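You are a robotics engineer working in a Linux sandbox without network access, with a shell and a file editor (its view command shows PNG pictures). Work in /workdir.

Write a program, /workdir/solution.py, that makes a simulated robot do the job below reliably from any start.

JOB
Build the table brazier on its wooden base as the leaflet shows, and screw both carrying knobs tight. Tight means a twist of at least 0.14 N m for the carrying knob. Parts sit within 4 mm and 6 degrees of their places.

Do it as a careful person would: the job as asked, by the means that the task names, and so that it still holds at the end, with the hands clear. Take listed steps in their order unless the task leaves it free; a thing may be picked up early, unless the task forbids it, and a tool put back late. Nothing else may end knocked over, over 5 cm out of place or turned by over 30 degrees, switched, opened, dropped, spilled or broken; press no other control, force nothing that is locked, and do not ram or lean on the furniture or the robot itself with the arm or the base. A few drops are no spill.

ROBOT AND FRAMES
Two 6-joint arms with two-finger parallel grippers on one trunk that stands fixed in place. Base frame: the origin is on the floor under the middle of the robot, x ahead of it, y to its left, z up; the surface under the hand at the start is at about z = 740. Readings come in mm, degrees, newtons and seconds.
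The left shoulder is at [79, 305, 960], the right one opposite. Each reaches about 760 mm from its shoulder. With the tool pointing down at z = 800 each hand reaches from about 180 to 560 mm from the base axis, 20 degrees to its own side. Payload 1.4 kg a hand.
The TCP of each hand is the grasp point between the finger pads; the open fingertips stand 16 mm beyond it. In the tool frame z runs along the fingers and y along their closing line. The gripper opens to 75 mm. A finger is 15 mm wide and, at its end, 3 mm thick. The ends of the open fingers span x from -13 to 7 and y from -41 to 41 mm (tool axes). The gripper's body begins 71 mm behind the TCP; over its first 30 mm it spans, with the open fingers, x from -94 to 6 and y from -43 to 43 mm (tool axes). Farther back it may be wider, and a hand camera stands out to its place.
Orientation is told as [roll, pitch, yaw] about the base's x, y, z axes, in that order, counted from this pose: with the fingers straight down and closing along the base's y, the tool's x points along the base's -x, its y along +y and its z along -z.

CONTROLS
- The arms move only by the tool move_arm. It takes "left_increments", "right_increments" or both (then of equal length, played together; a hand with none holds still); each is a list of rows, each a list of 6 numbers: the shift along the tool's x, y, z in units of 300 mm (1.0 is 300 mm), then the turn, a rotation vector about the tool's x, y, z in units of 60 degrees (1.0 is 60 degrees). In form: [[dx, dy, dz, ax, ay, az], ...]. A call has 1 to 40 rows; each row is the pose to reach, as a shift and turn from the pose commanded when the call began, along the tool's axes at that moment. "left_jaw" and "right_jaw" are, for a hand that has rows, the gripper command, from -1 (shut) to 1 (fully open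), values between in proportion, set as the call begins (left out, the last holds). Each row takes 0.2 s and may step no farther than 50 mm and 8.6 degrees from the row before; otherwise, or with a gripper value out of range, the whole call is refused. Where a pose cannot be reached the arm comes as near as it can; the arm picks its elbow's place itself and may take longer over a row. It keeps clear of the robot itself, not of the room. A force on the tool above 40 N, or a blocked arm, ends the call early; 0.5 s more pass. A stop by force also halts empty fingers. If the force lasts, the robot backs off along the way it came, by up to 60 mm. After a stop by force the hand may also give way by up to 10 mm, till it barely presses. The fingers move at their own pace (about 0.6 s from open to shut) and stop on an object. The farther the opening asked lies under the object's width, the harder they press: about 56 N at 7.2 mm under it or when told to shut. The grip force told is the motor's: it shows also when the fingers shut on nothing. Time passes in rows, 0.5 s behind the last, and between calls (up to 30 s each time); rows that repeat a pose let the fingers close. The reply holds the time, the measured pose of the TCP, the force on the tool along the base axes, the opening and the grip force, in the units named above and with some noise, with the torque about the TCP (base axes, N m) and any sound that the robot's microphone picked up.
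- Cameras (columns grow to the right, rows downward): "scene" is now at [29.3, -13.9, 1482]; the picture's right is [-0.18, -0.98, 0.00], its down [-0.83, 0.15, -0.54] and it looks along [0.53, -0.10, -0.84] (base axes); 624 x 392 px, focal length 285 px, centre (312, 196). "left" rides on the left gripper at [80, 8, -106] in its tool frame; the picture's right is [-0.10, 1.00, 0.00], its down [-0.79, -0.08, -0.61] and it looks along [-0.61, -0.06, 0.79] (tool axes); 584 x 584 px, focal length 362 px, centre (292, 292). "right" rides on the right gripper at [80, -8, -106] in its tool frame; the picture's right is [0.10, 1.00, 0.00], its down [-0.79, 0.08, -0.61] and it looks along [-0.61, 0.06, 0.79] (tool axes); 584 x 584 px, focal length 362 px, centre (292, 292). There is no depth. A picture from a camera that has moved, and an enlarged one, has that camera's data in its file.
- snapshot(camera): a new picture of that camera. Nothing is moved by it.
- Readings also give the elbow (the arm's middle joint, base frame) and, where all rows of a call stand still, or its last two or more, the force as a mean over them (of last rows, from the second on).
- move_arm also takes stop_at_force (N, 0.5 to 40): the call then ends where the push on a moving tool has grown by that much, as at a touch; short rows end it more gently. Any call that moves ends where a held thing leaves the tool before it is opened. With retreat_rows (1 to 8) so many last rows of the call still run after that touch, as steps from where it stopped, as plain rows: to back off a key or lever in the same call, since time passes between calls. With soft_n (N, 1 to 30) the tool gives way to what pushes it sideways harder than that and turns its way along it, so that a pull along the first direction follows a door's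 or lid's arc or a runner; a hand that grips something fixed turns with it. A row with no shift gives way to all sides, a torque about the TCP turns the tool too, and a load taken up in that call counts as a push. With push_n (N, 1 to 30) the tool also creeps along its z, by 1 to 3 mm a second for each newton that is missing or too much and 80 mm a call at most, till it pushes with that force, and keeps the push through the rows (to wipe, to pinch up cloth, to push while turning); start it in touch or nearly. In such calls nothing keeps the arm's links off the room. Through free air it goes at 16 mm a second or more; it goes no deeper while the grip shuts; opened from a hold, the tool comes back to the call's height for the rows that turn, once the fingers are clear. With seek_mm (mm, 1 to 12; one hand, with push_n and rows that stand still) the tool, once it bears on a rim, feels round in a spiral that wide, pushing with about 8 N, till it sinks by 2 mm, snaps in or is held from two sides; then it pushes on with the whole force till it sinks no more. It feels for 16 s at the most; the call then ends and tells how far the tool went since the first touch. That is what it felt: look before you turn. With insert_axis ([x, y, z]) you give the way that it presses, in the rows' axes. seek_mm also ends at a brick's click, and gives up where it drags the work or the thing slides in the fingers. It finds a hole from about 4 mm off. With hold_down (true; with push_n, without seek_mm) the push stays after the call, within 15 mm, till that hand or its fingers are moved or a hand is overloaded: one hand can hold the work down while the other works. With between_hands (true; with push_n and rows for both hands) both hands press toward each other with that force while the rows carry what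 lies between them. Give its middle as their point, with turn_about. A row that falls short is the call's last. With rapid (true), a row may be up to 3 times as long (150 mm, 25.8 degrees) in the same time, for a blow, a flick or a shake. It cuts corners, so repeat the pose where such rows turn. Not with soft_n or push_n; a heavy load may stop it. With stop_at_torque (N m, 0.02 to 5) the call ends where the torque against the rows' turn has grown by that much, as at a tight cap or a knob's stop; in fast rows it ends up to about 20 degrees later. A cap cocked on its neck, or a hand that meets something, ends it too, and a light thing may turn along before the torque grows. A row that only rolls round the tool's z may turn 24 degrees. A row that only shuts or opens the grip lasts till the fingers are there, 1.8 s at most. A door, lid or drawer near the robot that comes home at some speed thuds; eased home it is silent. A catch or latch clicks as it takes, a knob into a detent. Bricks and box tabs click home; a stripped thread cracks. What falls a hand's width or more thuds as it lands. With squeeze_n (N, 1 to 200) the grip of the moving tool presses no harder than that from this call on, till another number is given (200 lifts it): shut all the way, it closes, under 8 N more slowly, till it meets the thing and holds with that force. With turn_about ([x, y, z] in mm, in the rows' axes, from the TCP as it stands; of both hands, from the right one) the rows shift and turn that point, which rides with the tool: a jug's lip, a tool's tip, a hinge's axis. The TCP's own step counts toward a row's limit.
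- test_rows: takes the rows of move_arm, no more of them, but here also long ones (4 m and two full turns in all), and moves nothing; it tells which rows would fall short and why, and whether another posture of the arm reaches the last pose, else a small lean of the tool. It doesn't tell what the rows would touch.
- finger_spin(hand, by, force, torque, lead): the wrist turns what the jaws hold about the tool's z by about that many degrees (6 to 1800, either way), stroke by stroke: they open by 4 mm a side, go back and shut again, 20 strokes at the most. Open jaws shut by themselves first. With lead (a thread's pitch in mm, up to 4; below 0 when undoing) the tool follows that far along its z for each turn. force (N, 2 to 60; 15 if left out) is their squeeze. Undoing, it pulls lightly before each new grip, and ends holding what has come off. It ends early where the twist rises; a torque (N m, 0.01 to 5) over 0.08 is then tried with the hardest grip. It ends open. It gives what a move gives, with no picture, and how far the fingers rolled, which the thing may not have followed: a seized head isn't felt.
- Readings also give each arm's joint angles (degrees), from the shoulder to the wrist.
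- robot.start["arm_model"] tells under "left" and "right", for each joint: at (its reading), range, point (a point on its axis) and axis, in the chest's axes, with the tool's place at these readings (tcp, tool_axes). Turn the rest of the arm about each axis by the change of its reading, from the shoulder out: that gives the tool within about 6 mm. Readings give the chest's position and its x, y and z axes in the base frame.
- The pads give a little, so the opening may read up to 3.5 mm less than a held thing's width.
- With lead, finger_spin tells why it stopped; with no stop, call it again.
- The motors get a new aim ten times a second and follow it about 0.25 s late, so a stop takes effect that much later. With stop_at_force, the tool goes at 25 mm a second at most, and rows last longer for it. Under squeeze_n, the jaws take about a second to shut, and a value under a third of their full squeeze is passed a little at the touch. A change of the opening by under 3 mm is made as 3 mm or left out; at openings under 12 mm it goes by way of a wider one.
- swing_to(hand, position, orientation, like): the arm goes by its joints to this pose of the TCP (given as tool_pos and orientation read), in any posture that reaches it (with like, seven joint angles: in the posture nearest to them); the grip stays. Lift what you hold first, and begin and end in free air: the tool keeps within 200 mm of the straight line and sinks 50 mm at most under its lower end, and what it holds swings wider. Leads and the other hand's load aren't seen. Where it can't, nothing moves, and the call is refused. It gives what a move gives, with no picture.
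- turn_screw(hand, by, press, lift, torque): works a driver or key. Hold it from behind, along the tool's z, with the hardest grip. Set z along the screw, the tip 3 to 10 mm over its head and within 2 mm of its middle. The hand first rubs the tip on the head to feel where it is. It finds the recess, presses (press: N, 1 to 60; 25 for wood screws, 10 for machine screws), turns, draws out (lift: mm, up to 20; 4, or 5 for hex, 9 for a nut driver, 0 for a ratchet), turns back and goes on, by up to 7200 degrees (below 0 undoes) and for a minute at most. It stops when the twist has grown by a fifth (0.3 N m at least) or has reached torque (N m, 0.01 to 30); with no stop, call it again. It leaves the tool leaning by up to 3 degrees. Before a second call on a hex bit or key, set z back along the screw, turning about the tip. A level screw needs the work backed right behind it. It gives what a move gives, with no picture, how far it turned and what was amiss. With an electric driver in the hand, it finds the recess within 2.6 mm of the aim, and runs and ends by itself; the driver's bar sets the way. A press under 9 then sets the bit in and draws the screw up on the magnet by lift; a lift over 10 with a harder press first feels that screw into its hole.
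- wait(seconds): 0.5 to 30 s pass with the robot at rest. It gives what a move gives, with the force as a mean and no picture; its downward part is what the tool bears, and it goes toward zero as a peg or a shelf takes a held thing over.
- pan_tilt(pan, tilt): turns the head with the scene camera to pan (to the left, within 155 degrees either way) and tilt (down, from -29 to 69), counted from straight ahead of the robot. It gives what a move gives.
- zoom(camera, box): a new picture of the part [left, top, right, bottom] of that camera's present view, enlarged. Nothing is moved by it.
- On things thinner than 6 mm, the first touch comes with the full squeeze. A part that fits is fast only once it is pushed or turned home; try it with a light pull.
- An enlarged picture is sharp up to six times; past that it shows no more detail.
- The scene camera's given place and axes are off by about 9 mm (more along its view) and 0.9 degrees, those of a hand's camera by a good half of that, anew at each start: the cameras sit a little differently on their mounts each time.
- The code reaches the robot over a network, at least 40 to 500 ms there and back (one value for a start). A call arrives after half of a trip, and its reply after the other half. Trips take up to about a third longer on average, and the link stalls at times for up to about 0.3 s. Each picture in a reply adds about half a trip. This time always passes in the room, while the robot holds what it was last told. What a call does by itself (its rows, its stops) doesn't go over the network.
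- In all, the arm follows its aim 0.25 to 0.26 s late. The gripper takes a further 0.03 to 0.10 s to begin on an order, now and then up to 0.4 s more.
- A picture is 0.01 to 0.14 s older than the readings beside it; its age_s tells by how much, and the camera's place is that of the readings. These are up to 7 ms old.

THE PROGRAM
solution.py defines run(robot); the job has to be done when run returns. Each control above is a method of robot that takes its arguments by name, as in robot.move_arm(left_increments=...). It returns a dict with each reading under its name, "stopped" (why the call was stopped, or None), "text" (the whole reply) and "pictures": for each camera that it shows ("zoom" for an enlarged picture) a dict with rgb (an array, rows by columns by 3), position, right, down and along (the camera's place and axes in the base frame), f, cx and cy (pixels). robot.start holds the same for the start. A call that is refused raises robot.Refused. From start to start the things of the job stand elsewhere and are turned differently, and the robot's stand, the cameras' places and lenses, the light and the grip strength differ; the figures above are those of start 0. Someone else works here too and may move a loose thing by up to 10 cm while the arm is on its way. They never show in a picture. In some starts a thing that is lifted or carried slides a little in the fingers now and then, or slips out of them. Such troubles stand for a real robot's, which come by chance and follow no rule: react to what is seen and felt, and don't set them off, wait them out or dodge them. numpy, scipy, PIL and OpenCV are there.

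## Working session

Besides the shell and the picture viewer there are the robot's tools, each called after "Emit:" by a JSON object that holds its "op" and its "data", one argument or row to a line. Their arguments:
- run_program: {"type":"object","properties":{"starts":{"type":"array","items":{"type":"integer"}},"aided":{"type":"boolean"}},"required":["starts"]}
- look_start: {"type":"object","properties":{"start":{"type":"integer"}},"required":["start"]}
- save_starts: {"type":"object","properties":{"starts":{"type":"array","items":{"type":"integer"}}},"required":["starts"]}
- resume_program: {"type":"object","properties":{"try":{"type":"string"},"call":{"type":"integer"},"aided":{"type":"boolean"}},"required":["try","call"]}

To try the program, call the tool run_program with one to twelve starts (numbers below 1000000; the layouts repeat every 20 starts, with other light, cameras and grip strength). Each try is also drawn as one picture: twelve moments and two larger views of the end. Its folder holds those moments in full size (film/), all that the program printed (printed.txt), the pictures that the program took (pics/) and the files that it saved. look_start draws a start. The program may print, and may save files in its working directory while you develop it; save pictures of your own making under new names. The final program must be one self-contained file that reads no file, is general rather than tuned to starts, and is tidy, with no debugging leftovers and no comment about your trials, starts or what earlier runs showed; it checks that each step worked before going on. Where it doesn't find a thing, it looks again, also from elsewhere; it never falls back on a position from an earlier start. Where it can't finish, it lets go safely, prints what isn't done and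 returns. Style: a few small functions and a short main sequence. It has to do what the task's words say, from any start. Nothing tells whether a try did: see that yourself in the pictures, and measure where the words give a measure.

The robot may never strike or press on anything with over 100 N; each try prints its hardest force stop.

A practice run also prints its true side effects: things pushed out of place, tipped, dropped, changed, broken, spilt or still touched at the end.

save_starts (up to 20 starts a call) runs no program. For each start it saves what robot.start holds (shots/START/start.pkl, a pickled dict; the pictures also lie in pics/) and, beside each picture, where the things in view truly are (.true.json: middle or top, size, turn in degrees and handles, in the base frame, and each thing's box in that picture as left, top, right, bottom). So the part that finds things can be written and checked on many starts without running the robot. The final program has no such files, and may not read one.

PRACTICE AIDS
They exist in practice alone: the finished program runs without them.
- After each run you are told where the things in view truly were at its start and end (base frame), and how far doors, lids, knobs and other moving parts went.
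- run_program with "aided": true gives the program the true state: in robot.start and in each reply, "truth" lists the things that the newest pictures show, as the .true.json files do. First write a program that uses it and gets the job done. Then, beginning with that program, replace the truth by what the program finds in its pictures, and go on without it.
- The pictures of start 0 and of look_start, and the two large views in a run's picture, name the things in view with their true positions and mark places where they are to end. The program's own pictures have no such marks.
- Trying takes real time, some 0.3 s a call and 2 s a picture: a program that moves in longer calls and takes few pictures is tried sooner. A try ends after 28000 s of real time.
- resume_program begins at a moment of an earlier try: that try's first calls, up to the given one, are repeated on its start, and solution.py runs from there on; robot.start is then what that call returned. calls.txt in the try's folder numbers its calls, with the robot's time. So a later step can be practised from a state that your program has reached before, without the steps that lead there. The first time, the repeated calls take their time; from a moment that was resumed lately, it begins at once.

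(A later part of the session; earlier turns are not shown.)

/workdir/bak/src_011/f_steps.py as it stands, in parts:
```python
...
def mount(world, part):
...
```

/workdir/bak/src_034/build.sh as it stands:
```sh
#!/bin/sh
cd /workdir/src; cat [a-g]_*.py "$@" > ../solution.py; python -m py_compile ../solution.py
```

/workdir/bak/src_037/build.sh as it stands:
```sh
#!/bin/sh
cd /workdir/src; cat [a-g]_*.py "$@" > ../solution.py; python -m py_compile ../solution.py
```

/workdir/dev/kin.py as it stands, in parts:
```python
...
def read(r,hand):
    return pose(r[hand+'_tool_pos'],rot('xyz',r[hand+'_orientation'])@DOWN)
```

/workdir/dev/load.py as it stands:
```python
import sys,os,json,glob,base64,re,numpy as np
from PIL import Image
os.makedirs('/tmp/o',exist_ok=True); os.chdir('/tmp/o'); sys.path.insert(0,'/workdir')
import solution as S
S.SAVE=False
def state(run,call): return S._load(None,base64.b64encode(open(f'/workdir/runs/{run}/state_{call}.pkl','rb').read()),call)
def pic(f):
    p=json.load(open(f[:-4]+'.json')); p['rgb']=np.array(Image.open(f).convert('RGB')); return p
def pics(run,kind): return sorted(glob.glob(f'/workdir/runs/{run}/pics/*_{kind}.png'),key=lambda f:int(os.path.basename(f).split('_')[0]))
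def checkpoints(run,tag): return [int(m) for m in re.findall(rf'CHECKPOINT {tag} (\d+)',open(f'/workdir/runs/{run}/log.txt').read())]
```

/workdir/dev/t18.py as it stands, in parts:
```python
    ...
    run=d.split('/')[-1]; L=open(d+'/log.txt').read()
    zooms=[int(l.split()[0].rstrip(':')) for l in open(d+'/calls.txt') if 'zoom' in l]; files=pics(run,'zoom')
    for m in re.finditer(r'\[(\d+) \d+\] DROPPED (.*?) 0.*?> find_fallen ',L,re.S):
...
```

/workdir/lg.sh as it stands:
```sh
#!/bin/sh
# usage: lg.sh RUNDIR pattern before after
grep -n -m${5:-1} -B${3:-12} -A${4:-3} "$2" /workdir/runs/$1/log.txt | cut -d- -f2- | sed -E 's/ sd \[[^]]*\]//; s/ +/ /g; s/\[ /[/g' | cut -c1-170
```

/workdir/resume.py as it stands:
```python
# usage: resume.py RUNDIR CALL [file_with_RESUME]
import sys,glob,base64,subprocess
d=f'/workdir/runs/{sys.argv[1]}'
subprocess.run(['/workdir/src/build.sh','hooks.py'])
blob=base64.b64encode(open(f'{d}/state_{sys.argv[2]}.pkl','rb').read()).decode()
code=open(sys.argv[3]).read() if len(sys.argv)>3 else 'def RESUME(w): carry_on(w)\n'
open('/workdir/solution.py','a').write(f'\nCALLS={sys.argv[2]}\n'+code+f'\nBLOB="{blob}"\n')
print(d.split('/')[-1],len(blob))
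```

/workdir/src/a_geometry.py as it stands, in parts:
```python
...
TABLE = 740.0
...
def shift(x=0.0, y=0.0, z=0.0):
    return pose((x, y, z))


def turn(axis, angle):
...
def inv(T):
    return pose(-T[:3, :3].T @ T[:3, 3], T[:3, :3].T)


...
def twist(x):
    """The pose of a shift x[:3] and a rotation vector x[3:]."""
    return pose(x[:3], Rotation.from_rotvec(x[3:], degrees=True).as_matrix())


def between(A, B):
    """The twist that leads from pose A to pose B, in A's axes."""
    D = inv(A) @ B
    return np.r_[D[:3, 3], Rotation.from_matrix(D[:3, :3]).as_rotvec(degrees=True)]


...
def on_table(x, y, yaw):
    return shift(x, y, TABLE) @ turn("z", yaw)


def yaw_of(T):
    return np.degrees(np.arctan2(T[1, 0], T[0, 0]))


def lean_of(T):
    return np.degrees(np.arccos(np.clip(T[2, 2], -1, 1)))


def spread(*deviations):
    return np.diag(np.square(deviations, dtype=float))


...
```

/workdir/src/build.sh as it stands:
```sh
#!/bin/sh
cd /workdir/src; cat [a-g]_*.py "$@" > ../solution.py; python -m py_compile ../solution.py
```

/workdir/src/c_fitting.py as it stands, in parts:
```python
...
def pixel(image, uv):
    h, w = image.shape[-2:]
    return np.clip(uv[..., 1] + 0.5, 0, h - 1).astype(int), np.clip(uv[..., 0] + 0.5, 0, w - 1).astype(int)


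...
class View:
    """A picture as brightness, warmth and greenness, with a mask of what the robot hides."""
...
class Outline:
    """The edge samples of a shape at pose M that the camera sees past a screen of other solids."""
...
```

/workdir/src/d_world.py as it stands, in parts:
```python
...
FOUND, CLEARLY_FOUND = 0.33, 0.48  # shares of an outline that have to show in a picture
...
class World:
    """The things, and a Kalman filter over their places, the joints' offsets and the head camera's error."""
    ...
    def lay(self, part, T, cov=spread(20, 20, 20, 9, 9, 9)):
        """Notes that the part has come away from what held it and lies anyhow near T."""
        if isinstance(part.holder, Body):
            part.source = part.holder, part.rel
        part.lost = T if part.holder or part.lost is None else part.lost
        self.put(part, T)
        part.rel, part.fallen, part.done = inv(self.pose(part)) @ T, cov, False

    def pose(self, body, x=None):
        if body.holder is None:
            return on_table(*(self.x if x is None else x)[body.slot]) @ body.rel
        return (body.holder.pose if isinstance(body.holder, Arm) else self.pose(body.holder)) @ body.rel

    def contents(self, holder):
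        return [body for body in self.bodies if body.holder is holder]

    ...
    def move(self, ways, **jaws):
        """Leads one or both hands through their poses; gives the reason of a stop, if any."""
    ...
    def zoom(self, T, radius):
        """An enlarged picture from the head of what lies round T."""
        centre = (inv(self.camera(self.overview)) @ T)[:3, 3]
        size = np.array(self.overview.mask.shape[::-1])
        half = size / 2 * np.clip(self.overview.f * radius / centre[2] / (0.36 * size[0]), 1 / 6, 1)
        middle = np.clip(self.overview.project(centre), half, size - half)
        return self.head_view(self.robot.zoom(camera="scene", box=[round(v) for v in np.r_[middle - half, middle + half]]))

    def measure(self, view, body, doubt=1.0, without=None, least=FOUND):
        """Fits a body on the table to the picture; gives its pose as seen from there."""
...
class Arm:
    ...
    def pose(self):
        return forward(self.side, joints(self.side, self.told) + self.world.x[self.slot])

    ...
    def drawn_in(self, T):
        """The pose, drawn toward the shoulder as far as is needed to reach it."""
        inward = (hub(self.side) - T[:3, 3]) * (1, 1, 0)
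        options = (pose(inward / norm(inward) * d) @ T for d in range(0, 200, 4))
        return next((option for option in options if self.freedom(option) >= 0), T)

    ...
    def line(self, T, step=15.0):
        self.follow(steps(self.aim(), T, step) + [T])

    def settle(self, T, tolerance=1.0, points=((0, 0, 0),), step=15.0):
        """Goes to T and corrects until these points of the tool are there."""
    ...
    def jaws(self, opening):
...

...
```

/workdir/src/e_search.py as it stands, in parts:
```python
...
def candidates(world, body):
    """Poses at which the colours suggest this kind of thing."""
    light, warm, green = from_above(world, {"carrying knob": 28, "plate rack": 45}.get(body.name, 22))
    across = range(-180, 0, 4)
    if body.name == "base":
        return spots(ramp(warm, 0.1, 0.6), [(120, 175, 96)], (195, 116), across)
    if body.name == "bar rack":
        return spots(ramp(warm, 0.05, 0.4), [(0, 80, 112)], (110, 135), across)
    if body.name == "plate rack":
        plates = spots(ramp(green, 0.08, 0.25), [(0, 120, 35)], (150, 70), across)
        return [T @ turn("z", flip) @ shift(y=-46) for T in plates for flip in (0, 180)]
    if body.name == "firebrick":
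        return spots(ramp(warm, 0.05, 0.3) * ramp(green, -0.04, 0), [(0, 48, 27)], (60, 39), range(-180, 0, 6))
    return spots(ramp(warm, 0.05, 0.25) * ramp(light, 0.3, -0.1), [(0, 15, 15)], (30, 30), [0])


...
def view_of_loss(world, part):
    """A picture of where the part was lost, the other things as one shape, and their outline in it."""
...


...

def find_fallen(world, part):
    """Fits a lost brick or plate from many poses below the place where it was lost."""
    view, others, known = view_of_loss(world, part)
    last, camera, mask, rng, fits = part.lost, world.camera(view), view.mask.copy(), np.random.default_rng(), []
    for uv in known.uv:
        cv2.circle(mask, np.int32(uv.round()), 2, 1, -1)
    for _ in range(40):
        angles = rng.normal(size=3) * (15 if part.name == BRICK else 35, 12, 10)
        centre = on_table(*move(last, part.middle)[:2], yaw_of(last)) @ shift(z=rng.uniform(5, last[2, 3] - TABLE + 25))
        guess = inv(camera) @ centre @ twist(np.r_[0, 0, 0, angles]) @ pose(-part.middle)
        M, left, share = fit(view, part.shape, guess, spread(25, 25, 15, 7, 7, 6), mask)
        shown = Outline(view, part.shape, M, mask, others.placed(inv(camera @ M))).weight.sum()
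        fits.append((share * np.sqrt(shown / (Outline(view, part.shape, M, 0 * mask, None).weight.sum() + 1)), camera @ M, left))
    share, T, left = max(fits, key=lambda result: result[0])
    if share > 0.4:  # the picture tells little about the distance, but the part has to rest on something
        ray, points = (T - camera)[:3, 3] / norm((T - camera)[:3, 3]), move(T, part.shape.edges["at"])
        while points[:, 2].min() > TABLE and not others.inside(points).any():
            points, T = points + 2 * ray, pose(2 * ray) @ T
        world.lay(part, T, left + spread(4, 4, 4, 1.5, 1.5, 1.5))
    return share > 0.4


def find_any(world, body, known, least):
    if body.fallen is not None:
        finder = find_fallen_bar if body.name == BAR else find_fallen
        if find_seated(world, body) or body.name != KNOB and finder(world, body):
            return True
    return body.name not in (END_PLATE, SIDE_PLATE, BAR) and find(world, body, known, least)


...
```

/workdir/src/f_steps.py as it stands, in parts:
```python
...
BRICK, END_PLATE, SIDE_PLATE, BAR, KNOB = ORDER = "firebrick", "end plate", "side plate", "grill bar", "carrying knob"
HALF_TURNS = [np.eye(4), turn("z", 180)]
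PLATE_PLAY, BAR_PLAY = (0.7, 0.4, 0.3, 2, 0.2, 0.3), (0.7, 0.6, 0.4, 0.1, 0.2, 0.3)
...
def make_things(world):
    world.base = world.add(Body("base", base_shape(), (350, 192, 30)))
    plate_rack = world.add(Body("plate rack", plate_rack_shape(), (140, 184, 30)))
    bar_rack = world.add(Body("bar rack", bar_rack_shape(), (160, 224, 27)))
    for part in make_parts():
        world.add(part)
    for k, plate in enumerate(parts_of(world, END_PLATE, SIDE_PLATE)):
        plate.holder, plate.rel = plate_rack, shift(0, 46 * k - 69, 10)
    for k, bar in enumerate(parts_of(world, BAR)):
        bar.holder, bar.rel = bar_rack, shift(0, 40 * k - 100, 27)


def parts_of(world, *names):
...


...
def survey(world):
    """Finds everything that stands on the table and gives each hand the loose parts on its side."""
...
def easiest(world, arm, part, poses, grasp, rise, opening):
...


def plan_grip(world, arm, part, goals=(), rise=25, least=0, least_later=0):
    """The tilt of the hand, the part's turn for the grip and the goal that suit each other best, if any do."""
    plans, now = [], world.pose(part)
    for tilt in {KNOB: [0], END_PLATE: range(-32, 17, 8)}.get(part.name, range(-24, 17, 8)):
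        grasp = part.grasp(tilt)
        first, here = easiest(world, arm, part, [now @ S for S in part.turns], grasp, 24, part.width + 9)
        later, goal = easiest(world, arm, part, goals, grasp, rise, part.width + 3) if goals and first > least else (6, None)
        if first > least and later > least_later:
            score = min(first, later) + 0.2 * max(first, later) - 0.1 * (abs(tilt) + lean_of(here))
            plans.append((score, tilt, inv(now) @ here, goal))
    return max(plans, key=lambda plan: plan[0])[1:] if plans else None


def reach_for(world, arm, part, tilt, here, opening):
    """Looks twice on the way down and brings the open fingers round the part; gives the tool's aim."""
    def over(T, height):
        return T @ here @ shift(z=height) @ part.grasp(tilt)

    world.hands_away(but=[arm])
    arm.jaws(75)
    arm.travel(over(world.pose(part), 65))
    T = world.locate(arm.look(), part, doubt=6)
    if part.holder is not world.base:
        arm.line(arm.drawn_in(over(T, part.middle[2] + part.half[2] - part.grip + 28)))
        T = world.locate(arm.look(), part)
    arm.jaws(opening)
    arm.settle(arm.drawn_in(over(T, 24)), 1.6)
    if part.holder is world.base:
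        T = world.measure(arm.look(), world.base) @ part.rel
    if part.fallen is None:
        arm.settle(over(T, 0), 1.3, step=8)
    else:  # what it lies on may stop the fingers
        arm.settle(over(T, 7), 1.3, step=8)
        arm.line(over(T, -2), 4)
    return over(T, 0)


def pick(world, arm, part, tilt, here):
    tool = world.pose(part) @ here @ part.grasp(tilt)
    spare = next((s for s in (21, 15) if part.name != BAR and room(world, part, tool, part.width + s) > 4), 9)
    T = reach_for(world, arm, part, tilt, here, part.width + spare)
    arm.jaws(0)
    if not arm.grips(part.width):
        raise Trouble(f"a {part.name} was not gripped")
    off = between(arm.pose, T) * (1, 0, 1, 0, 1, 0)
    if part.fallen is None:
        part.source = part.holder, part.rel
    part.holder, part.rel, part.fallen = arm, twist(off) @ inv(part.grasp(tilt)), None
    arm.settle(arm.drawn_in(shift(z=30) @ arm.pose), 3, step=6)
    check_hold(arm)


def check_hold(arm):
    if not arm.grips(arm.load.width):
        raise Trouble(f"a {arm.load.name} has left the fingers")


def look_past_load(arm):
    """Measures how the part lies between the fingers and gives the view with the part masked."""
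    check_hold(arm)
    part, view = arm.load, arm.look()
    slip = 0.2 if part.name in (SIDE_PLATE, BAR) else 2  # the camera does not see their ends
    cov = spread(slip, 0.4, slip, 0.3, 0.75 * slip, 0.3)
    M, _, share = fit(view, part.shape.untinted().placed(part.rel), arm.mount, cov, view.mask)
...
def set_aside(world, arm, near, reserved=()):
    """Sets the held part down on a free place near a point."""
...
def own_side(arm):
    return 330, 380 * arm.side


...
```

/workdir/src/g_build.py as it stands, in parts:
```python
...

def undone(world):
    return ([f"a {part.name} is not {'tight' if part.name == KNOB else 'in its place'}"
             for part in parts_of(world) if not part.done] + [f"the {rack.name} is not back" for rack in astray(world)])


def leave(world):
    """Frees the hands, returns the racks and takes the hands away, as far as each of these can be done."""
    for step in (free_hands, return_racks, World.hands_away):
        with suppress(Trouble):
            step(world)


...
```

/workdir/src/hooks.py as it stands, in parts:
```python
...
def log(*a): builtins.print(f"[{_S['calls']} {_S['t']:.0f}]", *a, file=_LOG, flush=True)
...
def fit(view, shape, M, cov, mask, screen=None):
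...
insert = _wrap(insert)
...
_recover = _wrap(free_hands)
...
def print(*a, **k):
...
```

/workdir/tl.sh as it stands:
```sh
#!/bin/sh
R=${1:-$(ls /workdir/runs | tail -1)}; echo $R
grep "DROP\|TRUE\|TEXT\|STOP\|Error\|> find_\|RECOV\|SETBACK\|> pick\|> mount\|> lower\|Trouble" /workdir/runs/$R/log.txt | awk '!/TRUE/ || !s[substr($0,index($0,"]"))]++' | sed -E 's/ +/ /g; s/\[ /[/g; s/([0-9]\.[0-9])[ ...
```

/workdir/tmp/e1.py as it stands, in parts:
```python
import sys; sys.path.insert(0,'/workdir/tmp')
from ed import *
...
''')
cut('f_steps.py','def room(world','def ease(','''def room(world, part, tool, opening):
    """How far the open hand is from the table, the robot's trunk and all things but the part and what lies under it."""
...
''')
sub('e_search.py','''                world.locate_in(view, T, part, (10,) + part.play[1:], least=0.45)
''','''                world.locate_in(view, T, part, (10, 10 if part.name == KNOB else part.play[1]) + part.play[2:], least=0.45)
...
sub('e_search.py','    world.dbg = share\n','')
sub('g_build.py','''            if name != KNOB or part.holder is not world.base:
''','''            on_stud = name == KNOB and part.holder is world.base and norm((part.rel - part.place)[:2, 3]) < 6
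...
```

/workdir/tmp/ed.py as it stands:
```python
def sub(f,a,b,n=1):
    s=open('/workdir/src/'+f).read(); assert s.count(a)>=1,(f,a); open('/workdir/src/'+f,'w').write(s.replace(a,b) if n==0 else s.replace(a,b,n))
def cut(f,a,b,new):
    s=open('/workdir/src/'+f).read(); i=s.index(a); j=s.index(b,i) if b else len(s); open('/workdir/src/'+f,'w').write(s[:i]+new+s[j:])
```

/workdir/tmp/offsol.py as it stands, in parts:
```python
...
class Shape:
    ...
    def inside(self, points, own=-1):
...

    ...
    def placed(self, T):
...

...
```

```bash
cd /workdir; python - <<'E'
import sys; sys.path.insert(0,'/workdir/tmp')
from ed import *
cut('e_search.py','def find_fallen(world','def find_any','''def come_to_rest(part, T, eye, others):
    """The pose, moved on along the line of sight until the part lies on something."""
    ray, points = (T[:3, 3] - eye) / norm(T[:3, 3] - eye), move(T, part.shape.edges["at"])
    while points[:, 2].min() > TABLE and not others.inside(points).any():
        points, T = points + 3 * ray, pose(3 * ray) @ T
    return T


def find_fallen(world, part):
    """Fits a lost brick or plate from many poses below the place where it was lost, then round the best fits."""
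    view, others, known = view_of_loss(world, part)
    last, camera, mask, rng, fits = part.lost, world.camera(view), view.mask.copy(), np.random.default_rng(), []
    for uv in known.uv:
        cv2.circle(mask, np.int32(uv.round()), 2, 1, -1)
    for k in range(90):
        if k < 50:
            centre = on_table(*move(last, part.middle)[:2], yaw_of(last)) @ shift(z=rng.uniform(5, 70))
            wobble = 15, 15, 0, 15 if part.name == BRICK else 45, 10, 10
        else:
            centre, wobble = fits[k % 4][1] @ pose(part.middle), (10, 6, 6, 14, 2, 2)
        guess = inv(camera) @ centre @ twist(rng.normal(size=6) * wobble) @ pose(-part.middle)
        cov = spread(25, 25, 15, 7, 7, 6) if k < 50 else spread(10, 8, 8, 5, 2, 2)
        M, left, share = fit(view, part.shape, guess, cov, mask)
        shown = Outline(view, part.shape, M, mask, others.placed(inv(camera @ M))).weight.sum()
        share *= np.sqrt(shown / (Outline(view, part.shape, M, 0 * mask, None).weight.sum() + 1))
        fits = sorted(fits + [(share, camera @ M, left)], key=lambda result: -result[0])
    share, T, left = fits[0]
    if share > 0.4:
        world.lay(part, come_to_rest(part, T, camera[:3, 3], others), left + spread(4, 4, 4, 1.5, 1.5, 1.5))
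    return share > 0.4


''')
E
src/build.sh hooks.py; cd dev; OMP_NUM_THREADS=1 python t18.py
```

```text
038_start41 348 end plate True [-2.  8. -4.] yaw 0 lean 47/48 23s
038_start42 340 end plate True [-6. -1. -1.] yaw -1 lean 10/11 24s
038_start42 403 end plate True [-6. -2.  1.] yaw -1 lean 48/48 24s
038_start43 365 side plate True [-2.  4.  2.] yaw 0 lean 50/50 28s
038_start46 386 side plate True [  6. -15.   6.] yaw -1 lean 101/101 26s
038_start47 324 end plate True [-2. -1. -1.] yaw -1 lean 0/0 25s
038_start47 389 end plate True [-2. -0. -1.] yaw 0 lean 41/42 24s
038_start47 458 side plate True [-6. -3.  3.] yaw 0 lean 33/42 30s
038_start49 495 side plate True [ 40.   3. -21.] yaw -2 lean 21/7 26s
038_start49 604 side plate True [  9. -12.  24.] yaw 1 lean 25/8 25s
038_start52 437 side plate True [-6. -6.  4.] yaw -2 lean 28/88 30s
038_start53 271 end plate True [-9.  3. -0.] yaw 0 lean 68/68 24s
038_start54 333 end plate False [-17. -20.  97.] yaw 27 lean 7/78 25s
038_start58 445 side plate True [-8. 20. -7.] yaw 3 lean 2/0 29s
038_start58 524 side plate True [-12.  18.   1.] yaw 2 lean 44/42 25s
```

```bash
cd /workdir; sed -i 's/(10, 6, 6, 14, 2, 2)/(18, 6, 6, 14, 2, 2)/; s/rng.uniform(5, 70))/rng.uniform(5, last[2, 3] - TABLE + 25))/' src/e_search.py; src/build.sh hooks.py; cd dev; cat > t19.py <<'E'
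from load import *
import cv2
ims=[]
for run,c,call,at,yaw,tilt in [('038_start58',524,538,(509,244,774),-91,42),('038_start58',445,459,None,0,0),('038_start49',495,509,None,0,0),('038_start52',437,451,None,0,0)]:
    d='/workdir/runs/'+run
    zooms=[int(l.split()[0].rstrip(':')) for l in open(d+'/calls.txt') if 'zoom' in l]; f=pics(run,'zoom')[zooms.index(call)]
    w=state(run,c); p=next(a.load for a in w.arms.values() if a.load); w.lay(p,w.pose(p))
    P=pic(f); v=S.View(P); w.zoom=lambda *a: v
    for b in w.contents(None):
        if b.name in('base','plate rack'):
            try: w.measure(v,b,4)
            except S.Trouble: pass
    S.find_fallen(w,p); print(S.move(w.pose(p),p.middle).round())
    im=np.uint8(255*np.clip(P['rgb']/255*1.5,0,1)**.8)
    for q in S.Outline(v,p.shape,S.inv(w.camera(v))@w.pose(p),v.mask,None).uv: im[S.pixel(v.mask,q)]=(255,0,255)
    ims.append(im)
Image.fromarray(np.vstack([np.hstack(ims[:2]),np.hstack(ims[2:])])).save('/workdir/tmp/fallen_plates.png')
E
python t19.py
```

```text
[499. 263. 772.]
[474. 287. 800.]
[533. 228. 751.]
[517. 136. 755.]
```

View /workdir/tmp/fallen_plates.png

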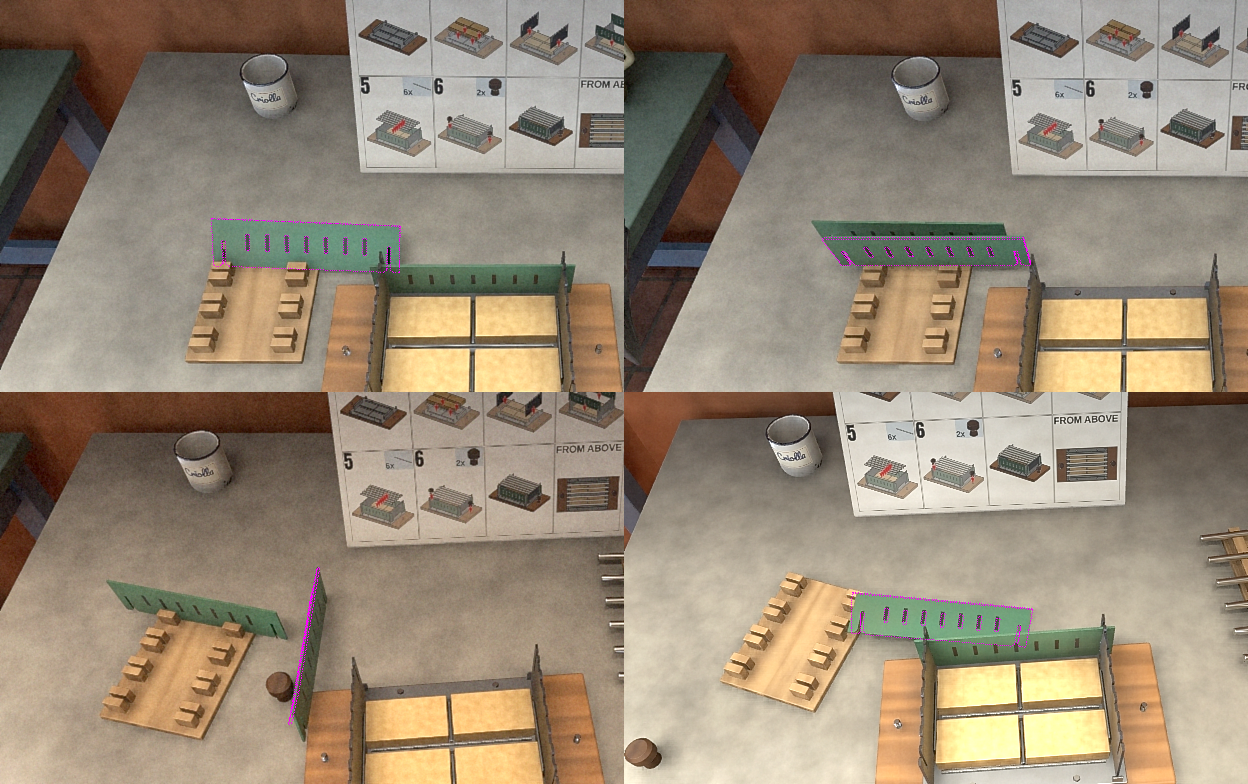

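```bash
cd /workdir; python - <<'E'
import sys; sys.path.insert(0,'/workdir/tmp')
from ed import *
cut('f_steps.py','def plan_grip(','def reach_for(','''def plan_grip(world, arm, part, goals=(), rise=25, least=0, least_later=0):
    """The tilt of the hand, the part's turn for the grip and the goal that suit each other best, if any do.
    A fallen plate may lean between the open fingers by some slant."""
    plans, now = [], world.pose(part)
    tilts = [0] if part.name == KNOB else range(-32 if part.name in PLATES else -24, 17, 8)
    slants = range(-48, 49, 12) if part.name in PLATES and part.fallen is not None else [0]
    for tilt, slant in product(tilts, slants):
        grasp, T = part.grasp(tilt), now @ shift(z=part.grip) @ turn("x", slant) @ shift(z=-part.grip)
        first, here = easiest(world, arm, part, [T @ S for S in part.turns], grasp, 24, part.width + max(9, abs(slant)))
        later, goal = 6, None
        if goals and first > least:
            later, goal = easiest(world, arm, part, goals, grasp, rise, part.width + 3)
        if first > least and later > least_later:
            score = min(first, later) + 0.2 * max(first, later) - 0.1 * (abs(tilt) + lean_of(here) + 1.5 * abs(slant))
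            plans.append((score, tilt, inv(now) @ here, goal))
    return max(plans, key=lambda plan: plan[0])[1:] if plans else None


''')
sub('f_steps.py','''    T = reach_for(world, arm, part, tilt, here, part.width + spare)
    arm.jaws(0)
''','''    slant = lean_of(here) if part.name in PLATES else 0
    T = reach_for(world, arm, part, tilt, here, part.width + max(spare, slant))
    if slant > 1:  # the open fingers swing the plate up on its lower edge
        T = pose(-world.pose(part)[:3, :3] @ here[:3, 3]) @ T
        arm.settle(T, 2, step=5)
    arm.jaws(0)
''')
sub('f_steps.py','HALF_TURNS = [','PLATES = END_PLATE, SIDE_PLATE\nHALF_TURNS = [')
sub('f_steps.py','parts_of(world, END_PLATE, SIDE_PLATE)','parts_of(world, *PLATES)')
sub('e_search.py','return body.name not in (END_PLATE, SIDE_PLATE, BAR) and','return body.name not in (*PLATES, BAR) and')
E
cat > tmp/rec.py <<'E'
def RESUME(w):
    part = next(a.load for a in w.arms.values() if a.load)
    for k in range(3):
        try:
            _recover(w); survey(w)
            if not part.done: mount(w, part)
            log("RECOVERED", k); return
        except Trouble as e: log("SETBACK", e)
E
python resume.py 038_start41 348 tmp/rec.py
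```

```text
038_start41 194608
```

Emit:
{"op": "resume_program", "data": {
  "try": "038_start41",
  "call": 348
}}

```text
start 41: the program ran to its end; ended at 912 s after 200 calls; force stops 0; side effects: grill end1 is still touched; picture: runs/039_start41/film.png
truly, at the start (base frame, mm): brazier base middle [509.0, -9.0, 763.0], turned -82.0 degrees; firebrick middle [372.0, 427.0, 751.0], turned -2.0 degrees; firebrick middle [268.0, 80.0, 751.0], turned -87.0 degrees; firebrick middle [282.0, -238.0, 751.0], turned -174.0 degrees; firebrick middle [326.0, -401.0, 751.0], turned 58.0 degrees; notched end plate middle [511.0, 388.0, 792.0], turned -122.0 degrees; side plate middle [589.0, 340.0, 781.0], turned -122.0 degrees; notched end plate middle [550.0, 364.0, 792.0], turned -122.0 degrees; side plate middle [628.0, 315.0, 781.0], turned -122.0 degrees; grill bar middle [446.0, -364.0, 767.0], turned -96.0 degrees; grill bar middle [486.0, -368.0, 767.0], turned -96.0 degrees; grill bar middle [525.0, -373.0, 767.0], turned -96.0 degrees; grill bar middle [565.0, -377.0, 767.0], turned -96.0 degrees; grill bar middle [605.0, -382.0, 767.0], turned -96.0 degrees; grill bar middle [645.0, -386.0, 767.0], turned -96.0 degrees; carrying knob middle [411.0, 224.0, 758.0], turned -101.0 degrees
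truly, at the end (base frame, mm): brazier base middle [362.0, 29.0, 763.0], turned -88.0 degrees; firebrick middle [395.0, 82.0, 775.0], turned -88.0 degrees; firebrick middle [324.0, 79.0, 775.0], turned -88.0 degrees; firebrick middle [398.0, -21.0, 775.0], turned -88.0 degrees; firebrick middle [329.0, -24.0, 775.0], turned -87.0 degrees; notched end plate middle [366.0, -77.0, 806.0], turned -178.0 degrees; side plate middle [578.0, 357.0, 781.0], turned -125.0 degrees; notched end plate middle [578.0, 356.0, 812.0], turned -125.0 degrees; side plate middle [616.0, 329.0, 781.0], turned -125.0 degrees; grill bar middle [446.0, -364.0, 767.0], turned -96.0 degrees; grill bar middle [486.0, -368.0, 767.0], turned -96.0 degrees; grill bar middle [525.0, -373.0, 767.0], turned -96.0 degrees; grill bar middle [565.0, -377.0, 767.0], turned -96.0 degrees; grill bar middle [605.0, -382.0, 767.0], turned -96.0 degrees; grill bar middle [645.0, -386.0, 767.0], turned -96.0 degrees; carrying knob middle [279.0, 418.0, 758.0], turned -102.0 degrees
```

```bash
cd /workdir; ./tl.sh; python resume.py 038_start58 524 tmp/rec.py
```

```text
039_start41
[360 646] -> find_seated False
[361 646] -> find_fallen True [571.7 352.8 797.3] 58 46 0
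[378 707] -> pick 2.4 [-30.4 0. -69.7 0. 23.9 0. ]
[395 731] -> lower 17.9 [-0.1 0.1 17.9 0.3 -0.1 -0.1] aim [-106. 0.]
[405 744] -> lower 17.8 [2. -0.4 17.8 -0.4 -0.7 0. ] aim [-106. -2.6]
[419 760] -> lower 18.3 [-1.3 0.7 18.3 0.2 0.3 -0.1] aim [-106. 2.6]
[433 777] -> lower 19.2 [2.7 -1.6 19.2 -0.1 -0.7 -0. ] aim [-108.3 -1.3]
[445 792] -> lower 19.8 [1.5 0.1 19.8 0.4 -0.4 -0. ] aim [-103.7 -1.3]
[456 805] -> lower 20.9 [-1.4 0.3 20.9 -0.2 0.1 -0. ] aim [-108.3 1.3]
[469 819] -> lower 21.5 [-1.5 0.5 21.5 0. -0.7 0.2] aim [-103.7 1.3]
[482 834] -> lower 21.7 [1.2 -1.2 21.7 -0.3 -0.4 -0.2] aim [-108.3 -3.9]
[495 849] -> lower 22.4 [0.5 0.1 22.4 -0.1 -0.3 0.1] aim [-103.7 -3.9]
[508 863] -> lower 22.8 [-6.4 0.7 22.8 0.3 0.2 -0.2] aim [-108.3 3.9]
[527 883] SETBACK something is in the way of the left hand
[542 905] SETBACK something is in the way of the left hand
[548 911] SETBACK the plate rack is not where it was expected
038_start58 195992
```

Emit:
{"op": "resume_program", "data": {
  "try": "038_start58",
  "call": 524
}}

```text
start 58: the program ran to its end; ended at 984 s after 57 calls; force stops 0; side effects: none; picture: runs/040_start58/film.png
truly, at the start (base frame, mm): brazier base middle [515.0, -60.0, 763.0], turned -83.0 degrees; firebrick middle [309.0, 305.0, 751.0], turned 77.0 degrees; firebrick middle [317.0, 121.0, 751.0], turned 160.0 degrees; firebrick middle [332.0, -50.0, 751.0], turned -113.0 degrees; firebrick middle [315.0, -398.0, 751.0], turned 127.0 degrees; notched end plate middle [385.0, 301.0, 792.0], turned -90.0 degrees; side plate middle [477.0, 301.0, 781.0], turned -90.0 degrees; notched end plate middle [431.0, 301.0, 792.0], turned -90.0 degrees; side plate middle [523.0, 302.0, 781.0], turned -90.0 degrees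; grill bar middle [417.0, -405.0, 767.0], turned -98.0 degrees; grill bar middle [456.0, -411.0, 767.0], turned -98.0 degrees; grill bar middle [496.0, -417.0, 767.0], turned -98.0 degrees; grill bar middle [536.0, -423.0, 767.0], turned -98.0 degrees; grill bar middle [575.0, -429.0, 767.0], turned -98.0 degrees; grill bar middle [615.0, -435.0, 767.0], turned -98.0 degrees; carrying knob middle [242.0, 218.0, 758.0], turned -79.0 degrees
truly, at the end (base frame, mm): brazier base middle [370.0, 25.0, 763.0], turned -89.0 degrees; firebrick middle [403.0, 77.0, 775.0], turned 91.0 degrees; firebrick middle [334.0, 76.0, 775.0], turned 91.0 degrees; firebrick middle [406.0, -26.0, 775.0], turned -88.0 degrees; firebrick middle [336.0, -27.0, 775.0], turned -88.0 degrees; notched end plate middle [372.0, -81.0, 806.0], turned 1.0 degrees; side plate middle [444.0, 26.0, 805.0], turned -89.0 degrees; notched end plate middle [368.0, 131.0, 806.0], turned 1.0 degrees; side plate middle [296.0, 23.0, 805.0], turned -89.0 degrees; grill bar middle [417.0, -405.0, 767.0], turned -98.0 degrees; grill bar middle [456.0, -411.0, 767.0], turned -98.0 degrees; grill bar middle [496.0, -417.0, 767.0], turned -98.0 degrees; grill bar middle [536.0, -423.0, 767.0], turned -98.0 degrees; grill bar middle [575.0, -429.0, 767.0], turned -98.0 degrees; grill bar middle [615.0, -435.0, 767.0], turned -98.0 degrees; carrying knob middle [242.0, 218.0, 758.0], turned -79.0 degrees
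```

```bash
cd /workdir; ./tl.sh
```

```text
040_start58
[535 888] -> find_seated False
[536 888] -> find_fallen True [498.4 262.6 773.6] -89 45 0
[557 950] -> pick 2.8 [0.9 0. -57.8 0. -0.2 0. ]
[576 978] -> lower 3.2 [-2.1 -0.4 3.2 0. 0.2 -0.1] aim [0. -74.]
[581 984] -> mount [0. -0.1 0. -0.2 -0. 0. ]
[581 984] RECOVERED 0
```

```bash
cd /workdir; ./lg.sh 039_start41 "> lower" 24 0 | cut -c1-135; python - <<'E'
import re
from PIL import Image
import numpy as np
L=open('/workdir/runs/039_start41/log.txt').read()
seg=L[L.index('] pick'):L.index('-> lower')]
ns=[int(n) for n in re.findall(r'fit (\d+)',seg)][:3]
Image.fromarray(np.hstack([np.array(Image.open(f'/workdir/runs/039_start41/f{n:03d}.jpg').resize((460,460))) for n in ns])).save('/workdir/tmp/p41.png')
E
```

```text
[362 646] find carrying knob 0.5
[363 646] fit 99 n=2 share 0.65 w 237 d [-3.1 -1.8 0.5 0. 0. 0. ] 0.4s
[363 646] fit 100 n=2 share 0.35 w 232 d [-1.4 -3.9 0.1 0. 0. -0. ] 0.2s
[363 646] fit 101 n=2 share 0.65 w 237 d [-3. -1.9 0.2 0. 0. 0.4] 0.2s
[363 646] -> find True [253. -338. 740. 0.]
[363 646] CHECKPOINT end plate 363
[363 646] mount end plate
[363 646] pick left end plate -24 [0. -56. 25. 0.]
[366 688] fit 102 n=11 share 0.71 w 197 d [2.3 4.7 -4.5 1.1 0.4 1. ] 0.3s
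[368 690] fit 103 n=11 share 0.71 w 223 d [-0.2 0.2 -0.6 0.1 -0. -0. ] 0.3s
[371 694] settle 2 err [0.4 -0.5 0.2 0. 0. 0.1] bias [-2.3 -1. -2.6 0.2 -0.4 -0.1] q [2. 58. 35. 71. -18. -55.]
[372 696] settle 1 err [-0.9 0.5 -1.3 -0. -0.1 0. ] bias [-2.3 -1. -2.6 0.2 -0.4 -0.1] q [2. 58. 38. 68. -18. -55.]
[374 701] settle 1 err [1.1 -0.9 -0.6 -0.2 0.1 0.1] bias [-2.3 -1. -2.6 0.2 -0.4 -0.1] q [6. 44. 60. 59. -17. -51.]
[378 707] settle 3 err [2.4 1.6 0.7 -0.6 0.4 0.3] bias [-10.4 -4. -12.8 1.4 -1.6 -0.6] q [5. 43. 55. 65. -18. -51.]
[378 707] -> pick 2.4 [-30.4 0. -69.7 0. 23.9 0. ]
[378 707] insert left base [-106. 0. 24. 90.]
[379 708] SWING left [-5. -0.2 -7. ] [-10.5, -1.5, -1.9]
[381 714] fit 104 n=11 share 0.64 w 103 d [0.7 0.4 -0.2 -0.6 0.3 0. ] 0.3s
[381 714] fit 105 n=33 share 0.57 w 986 d [-0.2 0.9 1.4 0.5 -0.3 0.6] 0.6s
[390 724] settle 9 err [1.2 1. -0.4 -0.2 0.2 0.2] bias [-11. -6.8 -5.9 1.5 -2.2 -0.6] q [-32. 7. 108. 42. -11. -33.]
[391 724] fit 106 n=11 share 0.62 w 103 d [-0.6 0.4 -0.1 0.7 0.1 0.1] 0.3s
[391 724] fit 107 n=33 share 0.52 w 870 d [0. 1.1 0.2 -0.2 0.6 0.5] 0.6s
[393 728] settle 2 err [-0.4 0.5 -0.4 -0.1 0. 0.2] bias [-11.5 -7.4 -4.6 1.2 -2.1 -0.7] q [-33. 9. 107. 42. -13. -34.]
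[393 728] lower left [359. 32. 740. -87.] [-106. 0. 24. 90.] 26
> lower 17.9 [-0.1 0.1 17.9 0.3 -0.1 -0.1] aim [-106. 0.]
```

View /workdir/tmp/p41.png

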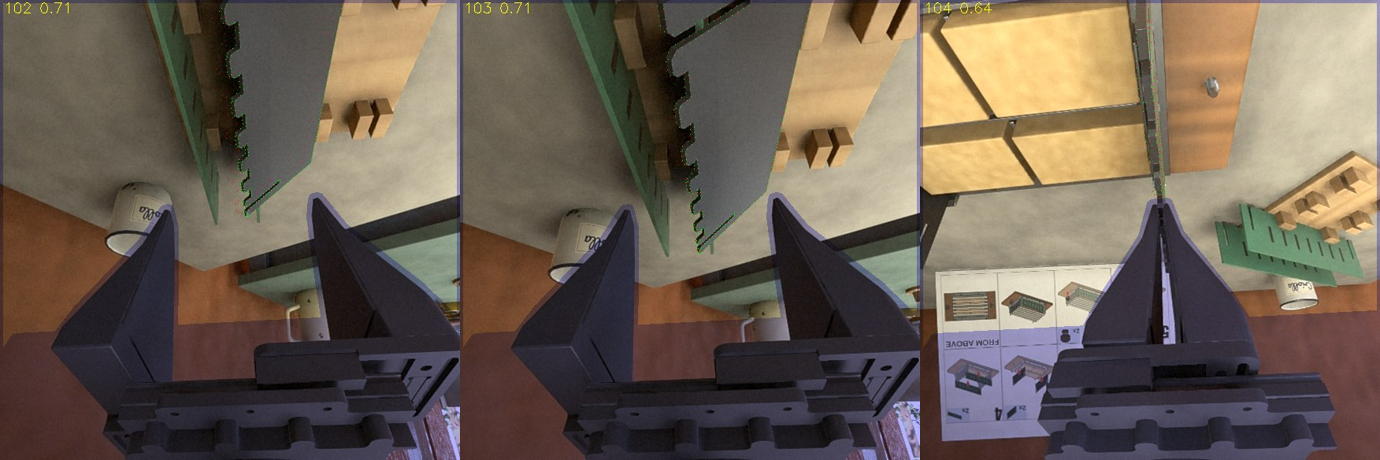

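```bash
cd /workdir; python - <<'E'
import sys; sys.path.insert(0,'/workdir/tmp')
from ed import *
sub('f_steps.py','''    arm.settle(arm.drawn_in(shift(z=30) @ arm.pose), 3, step=6)
    check_hold(arm)

''','''    arm.settle(arm.drawn_in(shift(z=30) @ arm.pose), 3, step=6)
    check_hold(arm)
    if slant > 1:
        measure_sinking(world, part)


def measure_sinking(world, plate):
    """Tells from the head how far a plate has sunk between the fingers while it was swung up."""
    view = world.zoom(world.pose(plate), 150)
    M = inv(world.camera(view)) @ world.pose(plate)
    fitted, _, share = fit(view, plate.shape, M @ shift(z=-8), spread(4, 2, 10, 0.5, 3, 0.5), view.mask)
    if share > FOUND:
        plate.rel = plate.rel @ twist(between(M, fitted) * (0, 0, 1, 0, 1, 0))

''')
sub('g_build.py','''def undone(world):''','''def lay_loads_down(world):
    for arm in world.arms.values():
        if arm.load:
            set_aside(world, arm, own_side(arm))


def undone(world):''')
sub('g_build.py','(free_hands, return_racks, World.hands_away)','(free_hands, lay_loads_down, return_racks, World.hands_away)')
E
python resume.py 038_start41 348 tmp/rec.py
```

```text
038_start41 194608
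```

Emit:
{"op": "resume_program", "data": {
  "try": "038_start41",
  "call": 348
}}

```text
start 41: the program ran to its end; ended at 839 s after 129 calls; force stops 0; side effects: none; picture: runs/041_start41/film.png
truly, at the start (base frame, mm): brazier base middle [509.0, -9.0, 763.0], turned -82.0 degrees; firebrick middle [372.0, 427.0, 751.0], turned -2.0 degrees; firebrick middle [268.0, 80.0, 751.0], turned -87.0 degrees; firebrick middle [282.0, -238.0, 751.0], turned -174.0 degrees; firebrick middle [326.0, -401.0, 751.0], turned 58.0 degrees; notched end plate middle [511.0, 388.0, 792.0], turned -122.0 degrees; side plate middle [589.0, 340.0, 781.0], turned -122.0 degrees; notched end plate middle [550.0, 364.0, 792.0], turned -122.0 degrees; side plate middle [628.0, 315.0, 781.0], turned -122.0 degrees; grill bar middle [446.0, -364.0, 767.0], turned -96.0 degrees; grill bar middle [486.0, -368.0, 767.0], turned -96.0 degrees; grill bar middle [525.0, -373.0, 767.0], turned -96.0 degrees; grill bar middle [565.0, -377.0, 767.0], turned -96.0 degrees; grill bar middle [605.0, -382.0, 767.0], turned -96.0 degrees; grill bar middle [645.0, -386.0, 767.0], turned -96.0 degrees; carrying knob middle [411.0, 224.0, 758.0], turned -101.0 degrees
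truly, at the end (base frame, mm): brazier base middle [362.0, 29.0, 763.0], turned -88.0 degrees; firebrick middle [395.0, 82.0, 775.0], turned -88.0 degrees; firebrick middle [324.0, 79.0, 775.0], turned -88.0 degrees; firebrick middle [398.0, -21.0, 775.0], turned -88.0 degrees; firebrick middle [329.0, -24.0, 775.0], turned -87.0 degrees; notched end plate middle [366.0, -77.0, 806.0], turned -178.0 degrees; side plate middle [591.0, 339.0, 781.0], turned -122.0 degrees; notched end plate middle [358.0, 135.0, 806.0], turned -178.0 degrees; side plate middle [629.0, 315.0, 781.0], turned -122.0 degrees; grill bar middle [446.0, -364.0, 767.0], turned -96.0 degrees; grill bar middle [486.0, -368.0, 767.0], turned -96.0 degrees; grill bar middle [525.0, -373.0, 767.0], turned -96.0 degrees; grill bar middle [565.0, -377.0, 767.0], turned -96.0 degrees; grill bar middle [605.0, -382.0, 767.0], turned -96.0 degrees; grill bar middle [645.0, -386.0, 767.0], turned -96.0 degrees; carrying knob middle [279.0, 418.0, 758.0], turned -102.0 degrees
```

```bash
cd /workdir; ./tl.sh | head -12; R=$(ls runs | tail -1); ./lg.sh $R "> pick" 2 0; python resume.py 038_start42 403 tmp/rec.py
```

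```text
041_start41
[360 646] -> find_seated False
[361 646] -> find_fallen True [576.5 355.9 791.3] 59 48 0
[379 706] -> pick 2.4 [-31.7 0. -73.6 0. 21.6 0. ]
[396 732] -> lower 13.1 [1.4 -0.9 13.1 -0.1 -0.8 -0.2] aim [-106. 0.]
[403 742] -> lower 18.9 [6.1 -0.6 18.9 -0.1 -1.5 0.2] aim [-106. -2.6]
[413 756] -> lower 10.9 [-3.4 0.8 10.9 -0.3 0.4 -0.1] aim [-106. 2.6]
[426 772] -> lower 9.3 [-0.8 -1.1 9.3 -0.3 -0.2 -0. ] aim [-108.3 -1.3]
[441 790] -> lower 10.5 [0.8 -0.6 10.5 -0.1 -0.3 0.1] aim [-103.7 -1.3]
[456 808] -> lower 9.0 [-2.7 1. 9. 0.2 0.1 -0.2] aim [-108.3 1.3]
[463 819] -> lower 8.4 [-3.2 2.2 8.4 0.4 0.4 -0.1] aim [-103.7 1.3]
[472 832] -> lower 6.5 [0.9 -1.7 6.5 -0.3 -0.3 -0.1] aim [-108.3 -3.9]
[378 706] settle 3 err [2.6 1.6 0.6 -0.3 0.7 0.2] bias [-11.1 -3.1 -13. 1.2 -1.7 -0.6] q [6. 43. 55. 65. -17. -51.]
[379 706] fit 104 n=11 share 0.64 w 88 d [-8. -3.9 3. -0. -2.2 0.2] 0.3s
> pick 2.4 [-31.7 0. -73.6 0. 21.6 0. ]
038_start42 195244
```

Emit:
{"op": "resume_program", "data": {
  "try": "038_start42",
  "call": 403
}}

```text
start 42: the program ran to its end; ended at 1010 s after 75 calls; force stops 0; side effects: none; picture: runs/042_start42/film.png
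truly, at the start (base frame, mm): brazier base middle [563.0, 43.0, 763.0], turned -83.0 degrees; firebrick middle [327.0, 355.0, 751.0], turned 21.0 degrees; firebrick middle [309.0, 188.0, 751.0], turned -79.0 degrees; firebrick middle [332.0, -13.0, 751.0], turned 30.0 degrees; firebrick middle [398.0, -264.0, 751.0], turned 63.0 degrees; notched end plate middle [434.0, 404.0, 792.0], turned -100.0 degrees; side plate middle [524.0, 388.0, 781.0], turned -100.0 degrees; notched end plate middle [479.0, 396.0, 792.0], turned -100.0 degrees; side plate middle [570.0, 380.0, 781.0], turned -100.0 degrees; grill bar middle [504.0, -304.0, 767.0], turned -108.0 degrees; grill bar middle [542.0, -317.0, 767.0], turned -108.0 degrees; grill bar middle [580.0, -329.0, 767.0], turned -108.0 degrees; grill bar middle [618.0, -341.0, 767.0], turned -108.0 degrees; grill bar middle [657.0, -353.0, 767.0], turned -108.0 degrees; grill bar middle [695.0, -365.0, 767.0], turned -108.0 degrees; carrying knob middle [343.0, 90.0, 758.0], turned 175.0 degrees
truly, at the end (base frame, mm): brazier base middle [370.0, 31.0, 763.0], turned -88.0 degrees; firebrick middle [333.0, 81.0, 775.0], turned -88.0 degrees; firebrick middle [402.0, 83.0, 775.0], turned -88.0 degrees; firebrick middle [337.0, -22.0, 775.0], turned 93.0 degrees; firebrick middle [406.0, -19.0, 775.0], turned 93.0 degrees; notched end plate middle [375.0, -75.0, 806.0], turned -178.0 degrees; side plate middle [524.0, 390.0, 781.0], turned -102.0 degrees; notched end plate middle [366.0, 138.0, 806.0], turned -178.0 degrees; side plate middle [570.0, 381.0, 781.0], turned -102.0 degrees; grill bar middle [504.0, -304.0, 767.0], turned -108.0 degrees; grill bar middle [542.0, -317.0, 767.0], turned -108.0 degrees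; grill bar middle [580.0, -329.0, 767.0], turned -108.0 degrees; grill bar middle [618.0, -341.0, 767.0], turned -108.0 degrees; grill bar middle [657.0, -353.0, 767.0], turned -108.0 degrees; grill bar middle [695.0, -365.0, 767.0], turned -108.0 degrees; carrying knob middle [362.0, 271.0, 758.0], turned 169.0 degrees
```

```bash
cd /workdir; ./tl.sh | head -12; R=$(ls runs | tail -1); ./lg.sh $R "> pick" 2 0
```

```text
042_start42
[414 861] -> find_seated False
[415 861] -> find_fallen True [503.8 390. 796.7] 80 48 0
[433 926] STOP stopped in row 1 (left hand): the held thing left the tool; the commanded pose is now the measured one
[433 926] SETBACK the left arm stopped: stopped in row 1 (left hand): the held thing left the tool; the commanded pose is now the measured o
[445 943] -> find_seated True
[460 980] -> pick 3.0 [0.3 0. -75.3 0. -0.2 0. ]
[473 1002] -> lower 0.6 [0.5 -0.2 0.6 0.3 -0. -0.1] aim [-106. 0.]
[478 1009] -> mount [0.4 -0.2 0.1 -2.2 0. -0.1]
[478 1009] RECOVERED 1
[456 974] settle 1 err [-0.1 0.1 -0.9 0.1 0.1 -0. ] bias [1.6 0.5 2.7 -0.2 0.1 0.1] q [18. 42. 69. 65. -1. -57.]
[460 980] settle 3 err [0.7 2.1 0.3 -0.6 -0.4 0.2] bias [-2.3 -2.6 -10.4 1.1 -0.7 0.2] q [18. 39. 66. 70. -1. -57.]
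> pick 3.0 [0.3 0. -75.3 0. -0.2 0. ]
```

```bash
cd /workdir; python - <<'E'
import sys; sys.path.insert(0,'/workdir/tmp')
from ed import *
cut('f_steps.py','''    if slant > 1:
        measure_sinking''','def check_hold','\n\n')
cut('f_steps.py','    if slant > 1:  # the open','    arm.jaws(0)','''    if slant > 1:  # the open fingers swing the plate up on its lower edge, which may sink into a slot of the rack
        arm.line(T := pose(-world.pose(part)[:3, :3] @ here[:3, 3]) @ T, 5)
        arm.settle(T := shift(z=-14) @ T, 2, step=5)
''')
E
sed -n '/^def pick/,/^def look_past/p' src/f_steps.py; python resume.py 038_start41 348 tmp/rec.py
```

```text
def pick(world, arm, part, tilt, here):
    tool = world.pose(part) @ here @ part.grasp(tilt)
    spare = next((s for s in (21, 15) if part.name != BAR and room(world, part, tool, part.width + s) > 4), 9)
    slant = lean_of(here) if part.name in PLATES else 0
    T = reach_for(world, arm, part, tilt, here, part.width + max(spare, slant))
    if slant > 1:  # the open fingers swing the plate up on its lower edge, which may sink into a slot of the rack
        arm.line(T := pose(-world.pose(part)[:3, :3] @ here[:3, 3]) @ T, 5)
        arm.settle(T := shift(z=-14) @ T, 2, step=5)
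    arm.jaws(0)
    if not arm.grips(part.width):
        raise Trouble(f"a {part.name} was not gripped")
    off = between(arm.pose, T) * (1, 0, 1, 0, 1, 0)
    if part.fallen is None:
        part.source = part.holder, part.rel
    part.holder, part.rel, part.fallen = arm, twist(off) @ inv(part.grasp(tilt)), None
    arm.settle(arm.drawn_in(shift(z=30) @ arm.pose), 3, step=6)
    check_hold(arm)


def check_hold(arm):
    if not arm.grips(arm.load.width):
        raise Trouble(f"a {arm.load.name} has left the fingers")


def look_past_load(arm):
038_start41 194608
```

Emit:
{"op": "resume_program", "data": {
  "try": "038_start41",
  "call": 348
}}

```text
start 41: the program ran to its end; ended at 739 s after 52 calls; force stops 0; side effects: none; picture: runs/043_start41/film.png
truly, at the start (base frame, mm): brazier base middle [509.0, -9.0, 763.0], turned -82.0 degrees; firebrick middle [372.0, 427.0, 751.0], turned -2.0 degrees; firebrick middle [268.0, 80.0, 751.0], turned -87.0 degrees; firebrick middle [282.0, -238.0, 751.0], turned -174.0 degrees; firebrick middle [326.0, -401.0, 751.0], turned 58.0 degrees; notched end plate middle [511.0, 388.0, 792.0], turned -122.0 degrees; side plate middle [589.0, 340.0, 781.0], turned -122.0 degrees; notched end plate middle [550.0, 364.0, 792.0], turned -122.0 degrees; side plate middle [628.0, 315.0, 781.0], turned -122.0 degrees; grill bar middle [446.0, -364.0, 767.0], turned -96.0 degrees; grill bar middle [486.0, -368.0, 767.0], turned -96.0 degrees; grill bar middle [525.0, -373.0, 767.0], turned -96.0 degrees; grill bar middle [565.0, -377.0, 767.0], turned -96.0 degrees; grill bar middle [605.0, -382.0, 767.0], turned -96.0 degrees; grill bar middle [645.0, -386.0, 767.0], turned -96.0 degrees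; carrying knob middle [411.0, 224.0, 758.0], turned -101.0 degrees
truly, at the end (base frame, mm): brazier base middle [362.0, 29.0, 763.0], turned -88.0 degrees; firebrick middle [395.0, 82.0, 775.0], turned -88.0 degrees; firebrick middle [324.0, 79.0, 775.0], turned -88.0 degrees; firebrick middle [398.0, -21.0, 775.0], turned -88.0 degrees; firebrick middle [329.0, -24.0, 775.0], turned -87.0 degrees; notched end plate middle [366.0, -77.0, 806.0], turned -178.0 degrees; side plate middle [591.0, 339.0, 781.0], turned -122.0 degrees; notched end plate middle [358.0, 135.0, 806.0], turned -178.0 degrees; side plate middle [629.0, 315.0, 781.0], turned -122.0 degrees; grill bar middle [446.0, -364.0, 767.0], turned -96.0 degrees; grill bar middle [486.0, -368.0, 767.0], turned -96.0 degrees; grill bar middle [525.0, -373.0, 767.0], turned -96.0 degrees; grill bar middle [565.0, -377.0, 767.0], turned -96.0 degrees; grill bar middle [605.0, -382.0, 767.0], turned -96.0 degrees; grill bar middle [645.0, -386.0, 767.0], turned -96.0 degrees; carrying knob middle [279.0, 418.0, 758.0], turned -102.0 degrees
```

```bash
cd /workdir; ./tl.sh | head -12; python resume.py 038_start43 365 tmp/rec.py
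```

```text
043_start41
[360 646] -> find_seated False
[361 646] -> find_fallen True [571.9 352.9 797.1] 58 47 0
[382 712] -> pick 2.8 [-31.4 0. -68.8 0. 24.2 0. ]
[395 733] -> lower 4.5 [1.9 0.7 4.5 0.3 -0.5 0.2] aim [-106. 0.]
[400 739] -> mount [-0. 0.1 -0. 0.2 0. -0.1]
[400 739] RECOVERED 0
038_start43 195000
```

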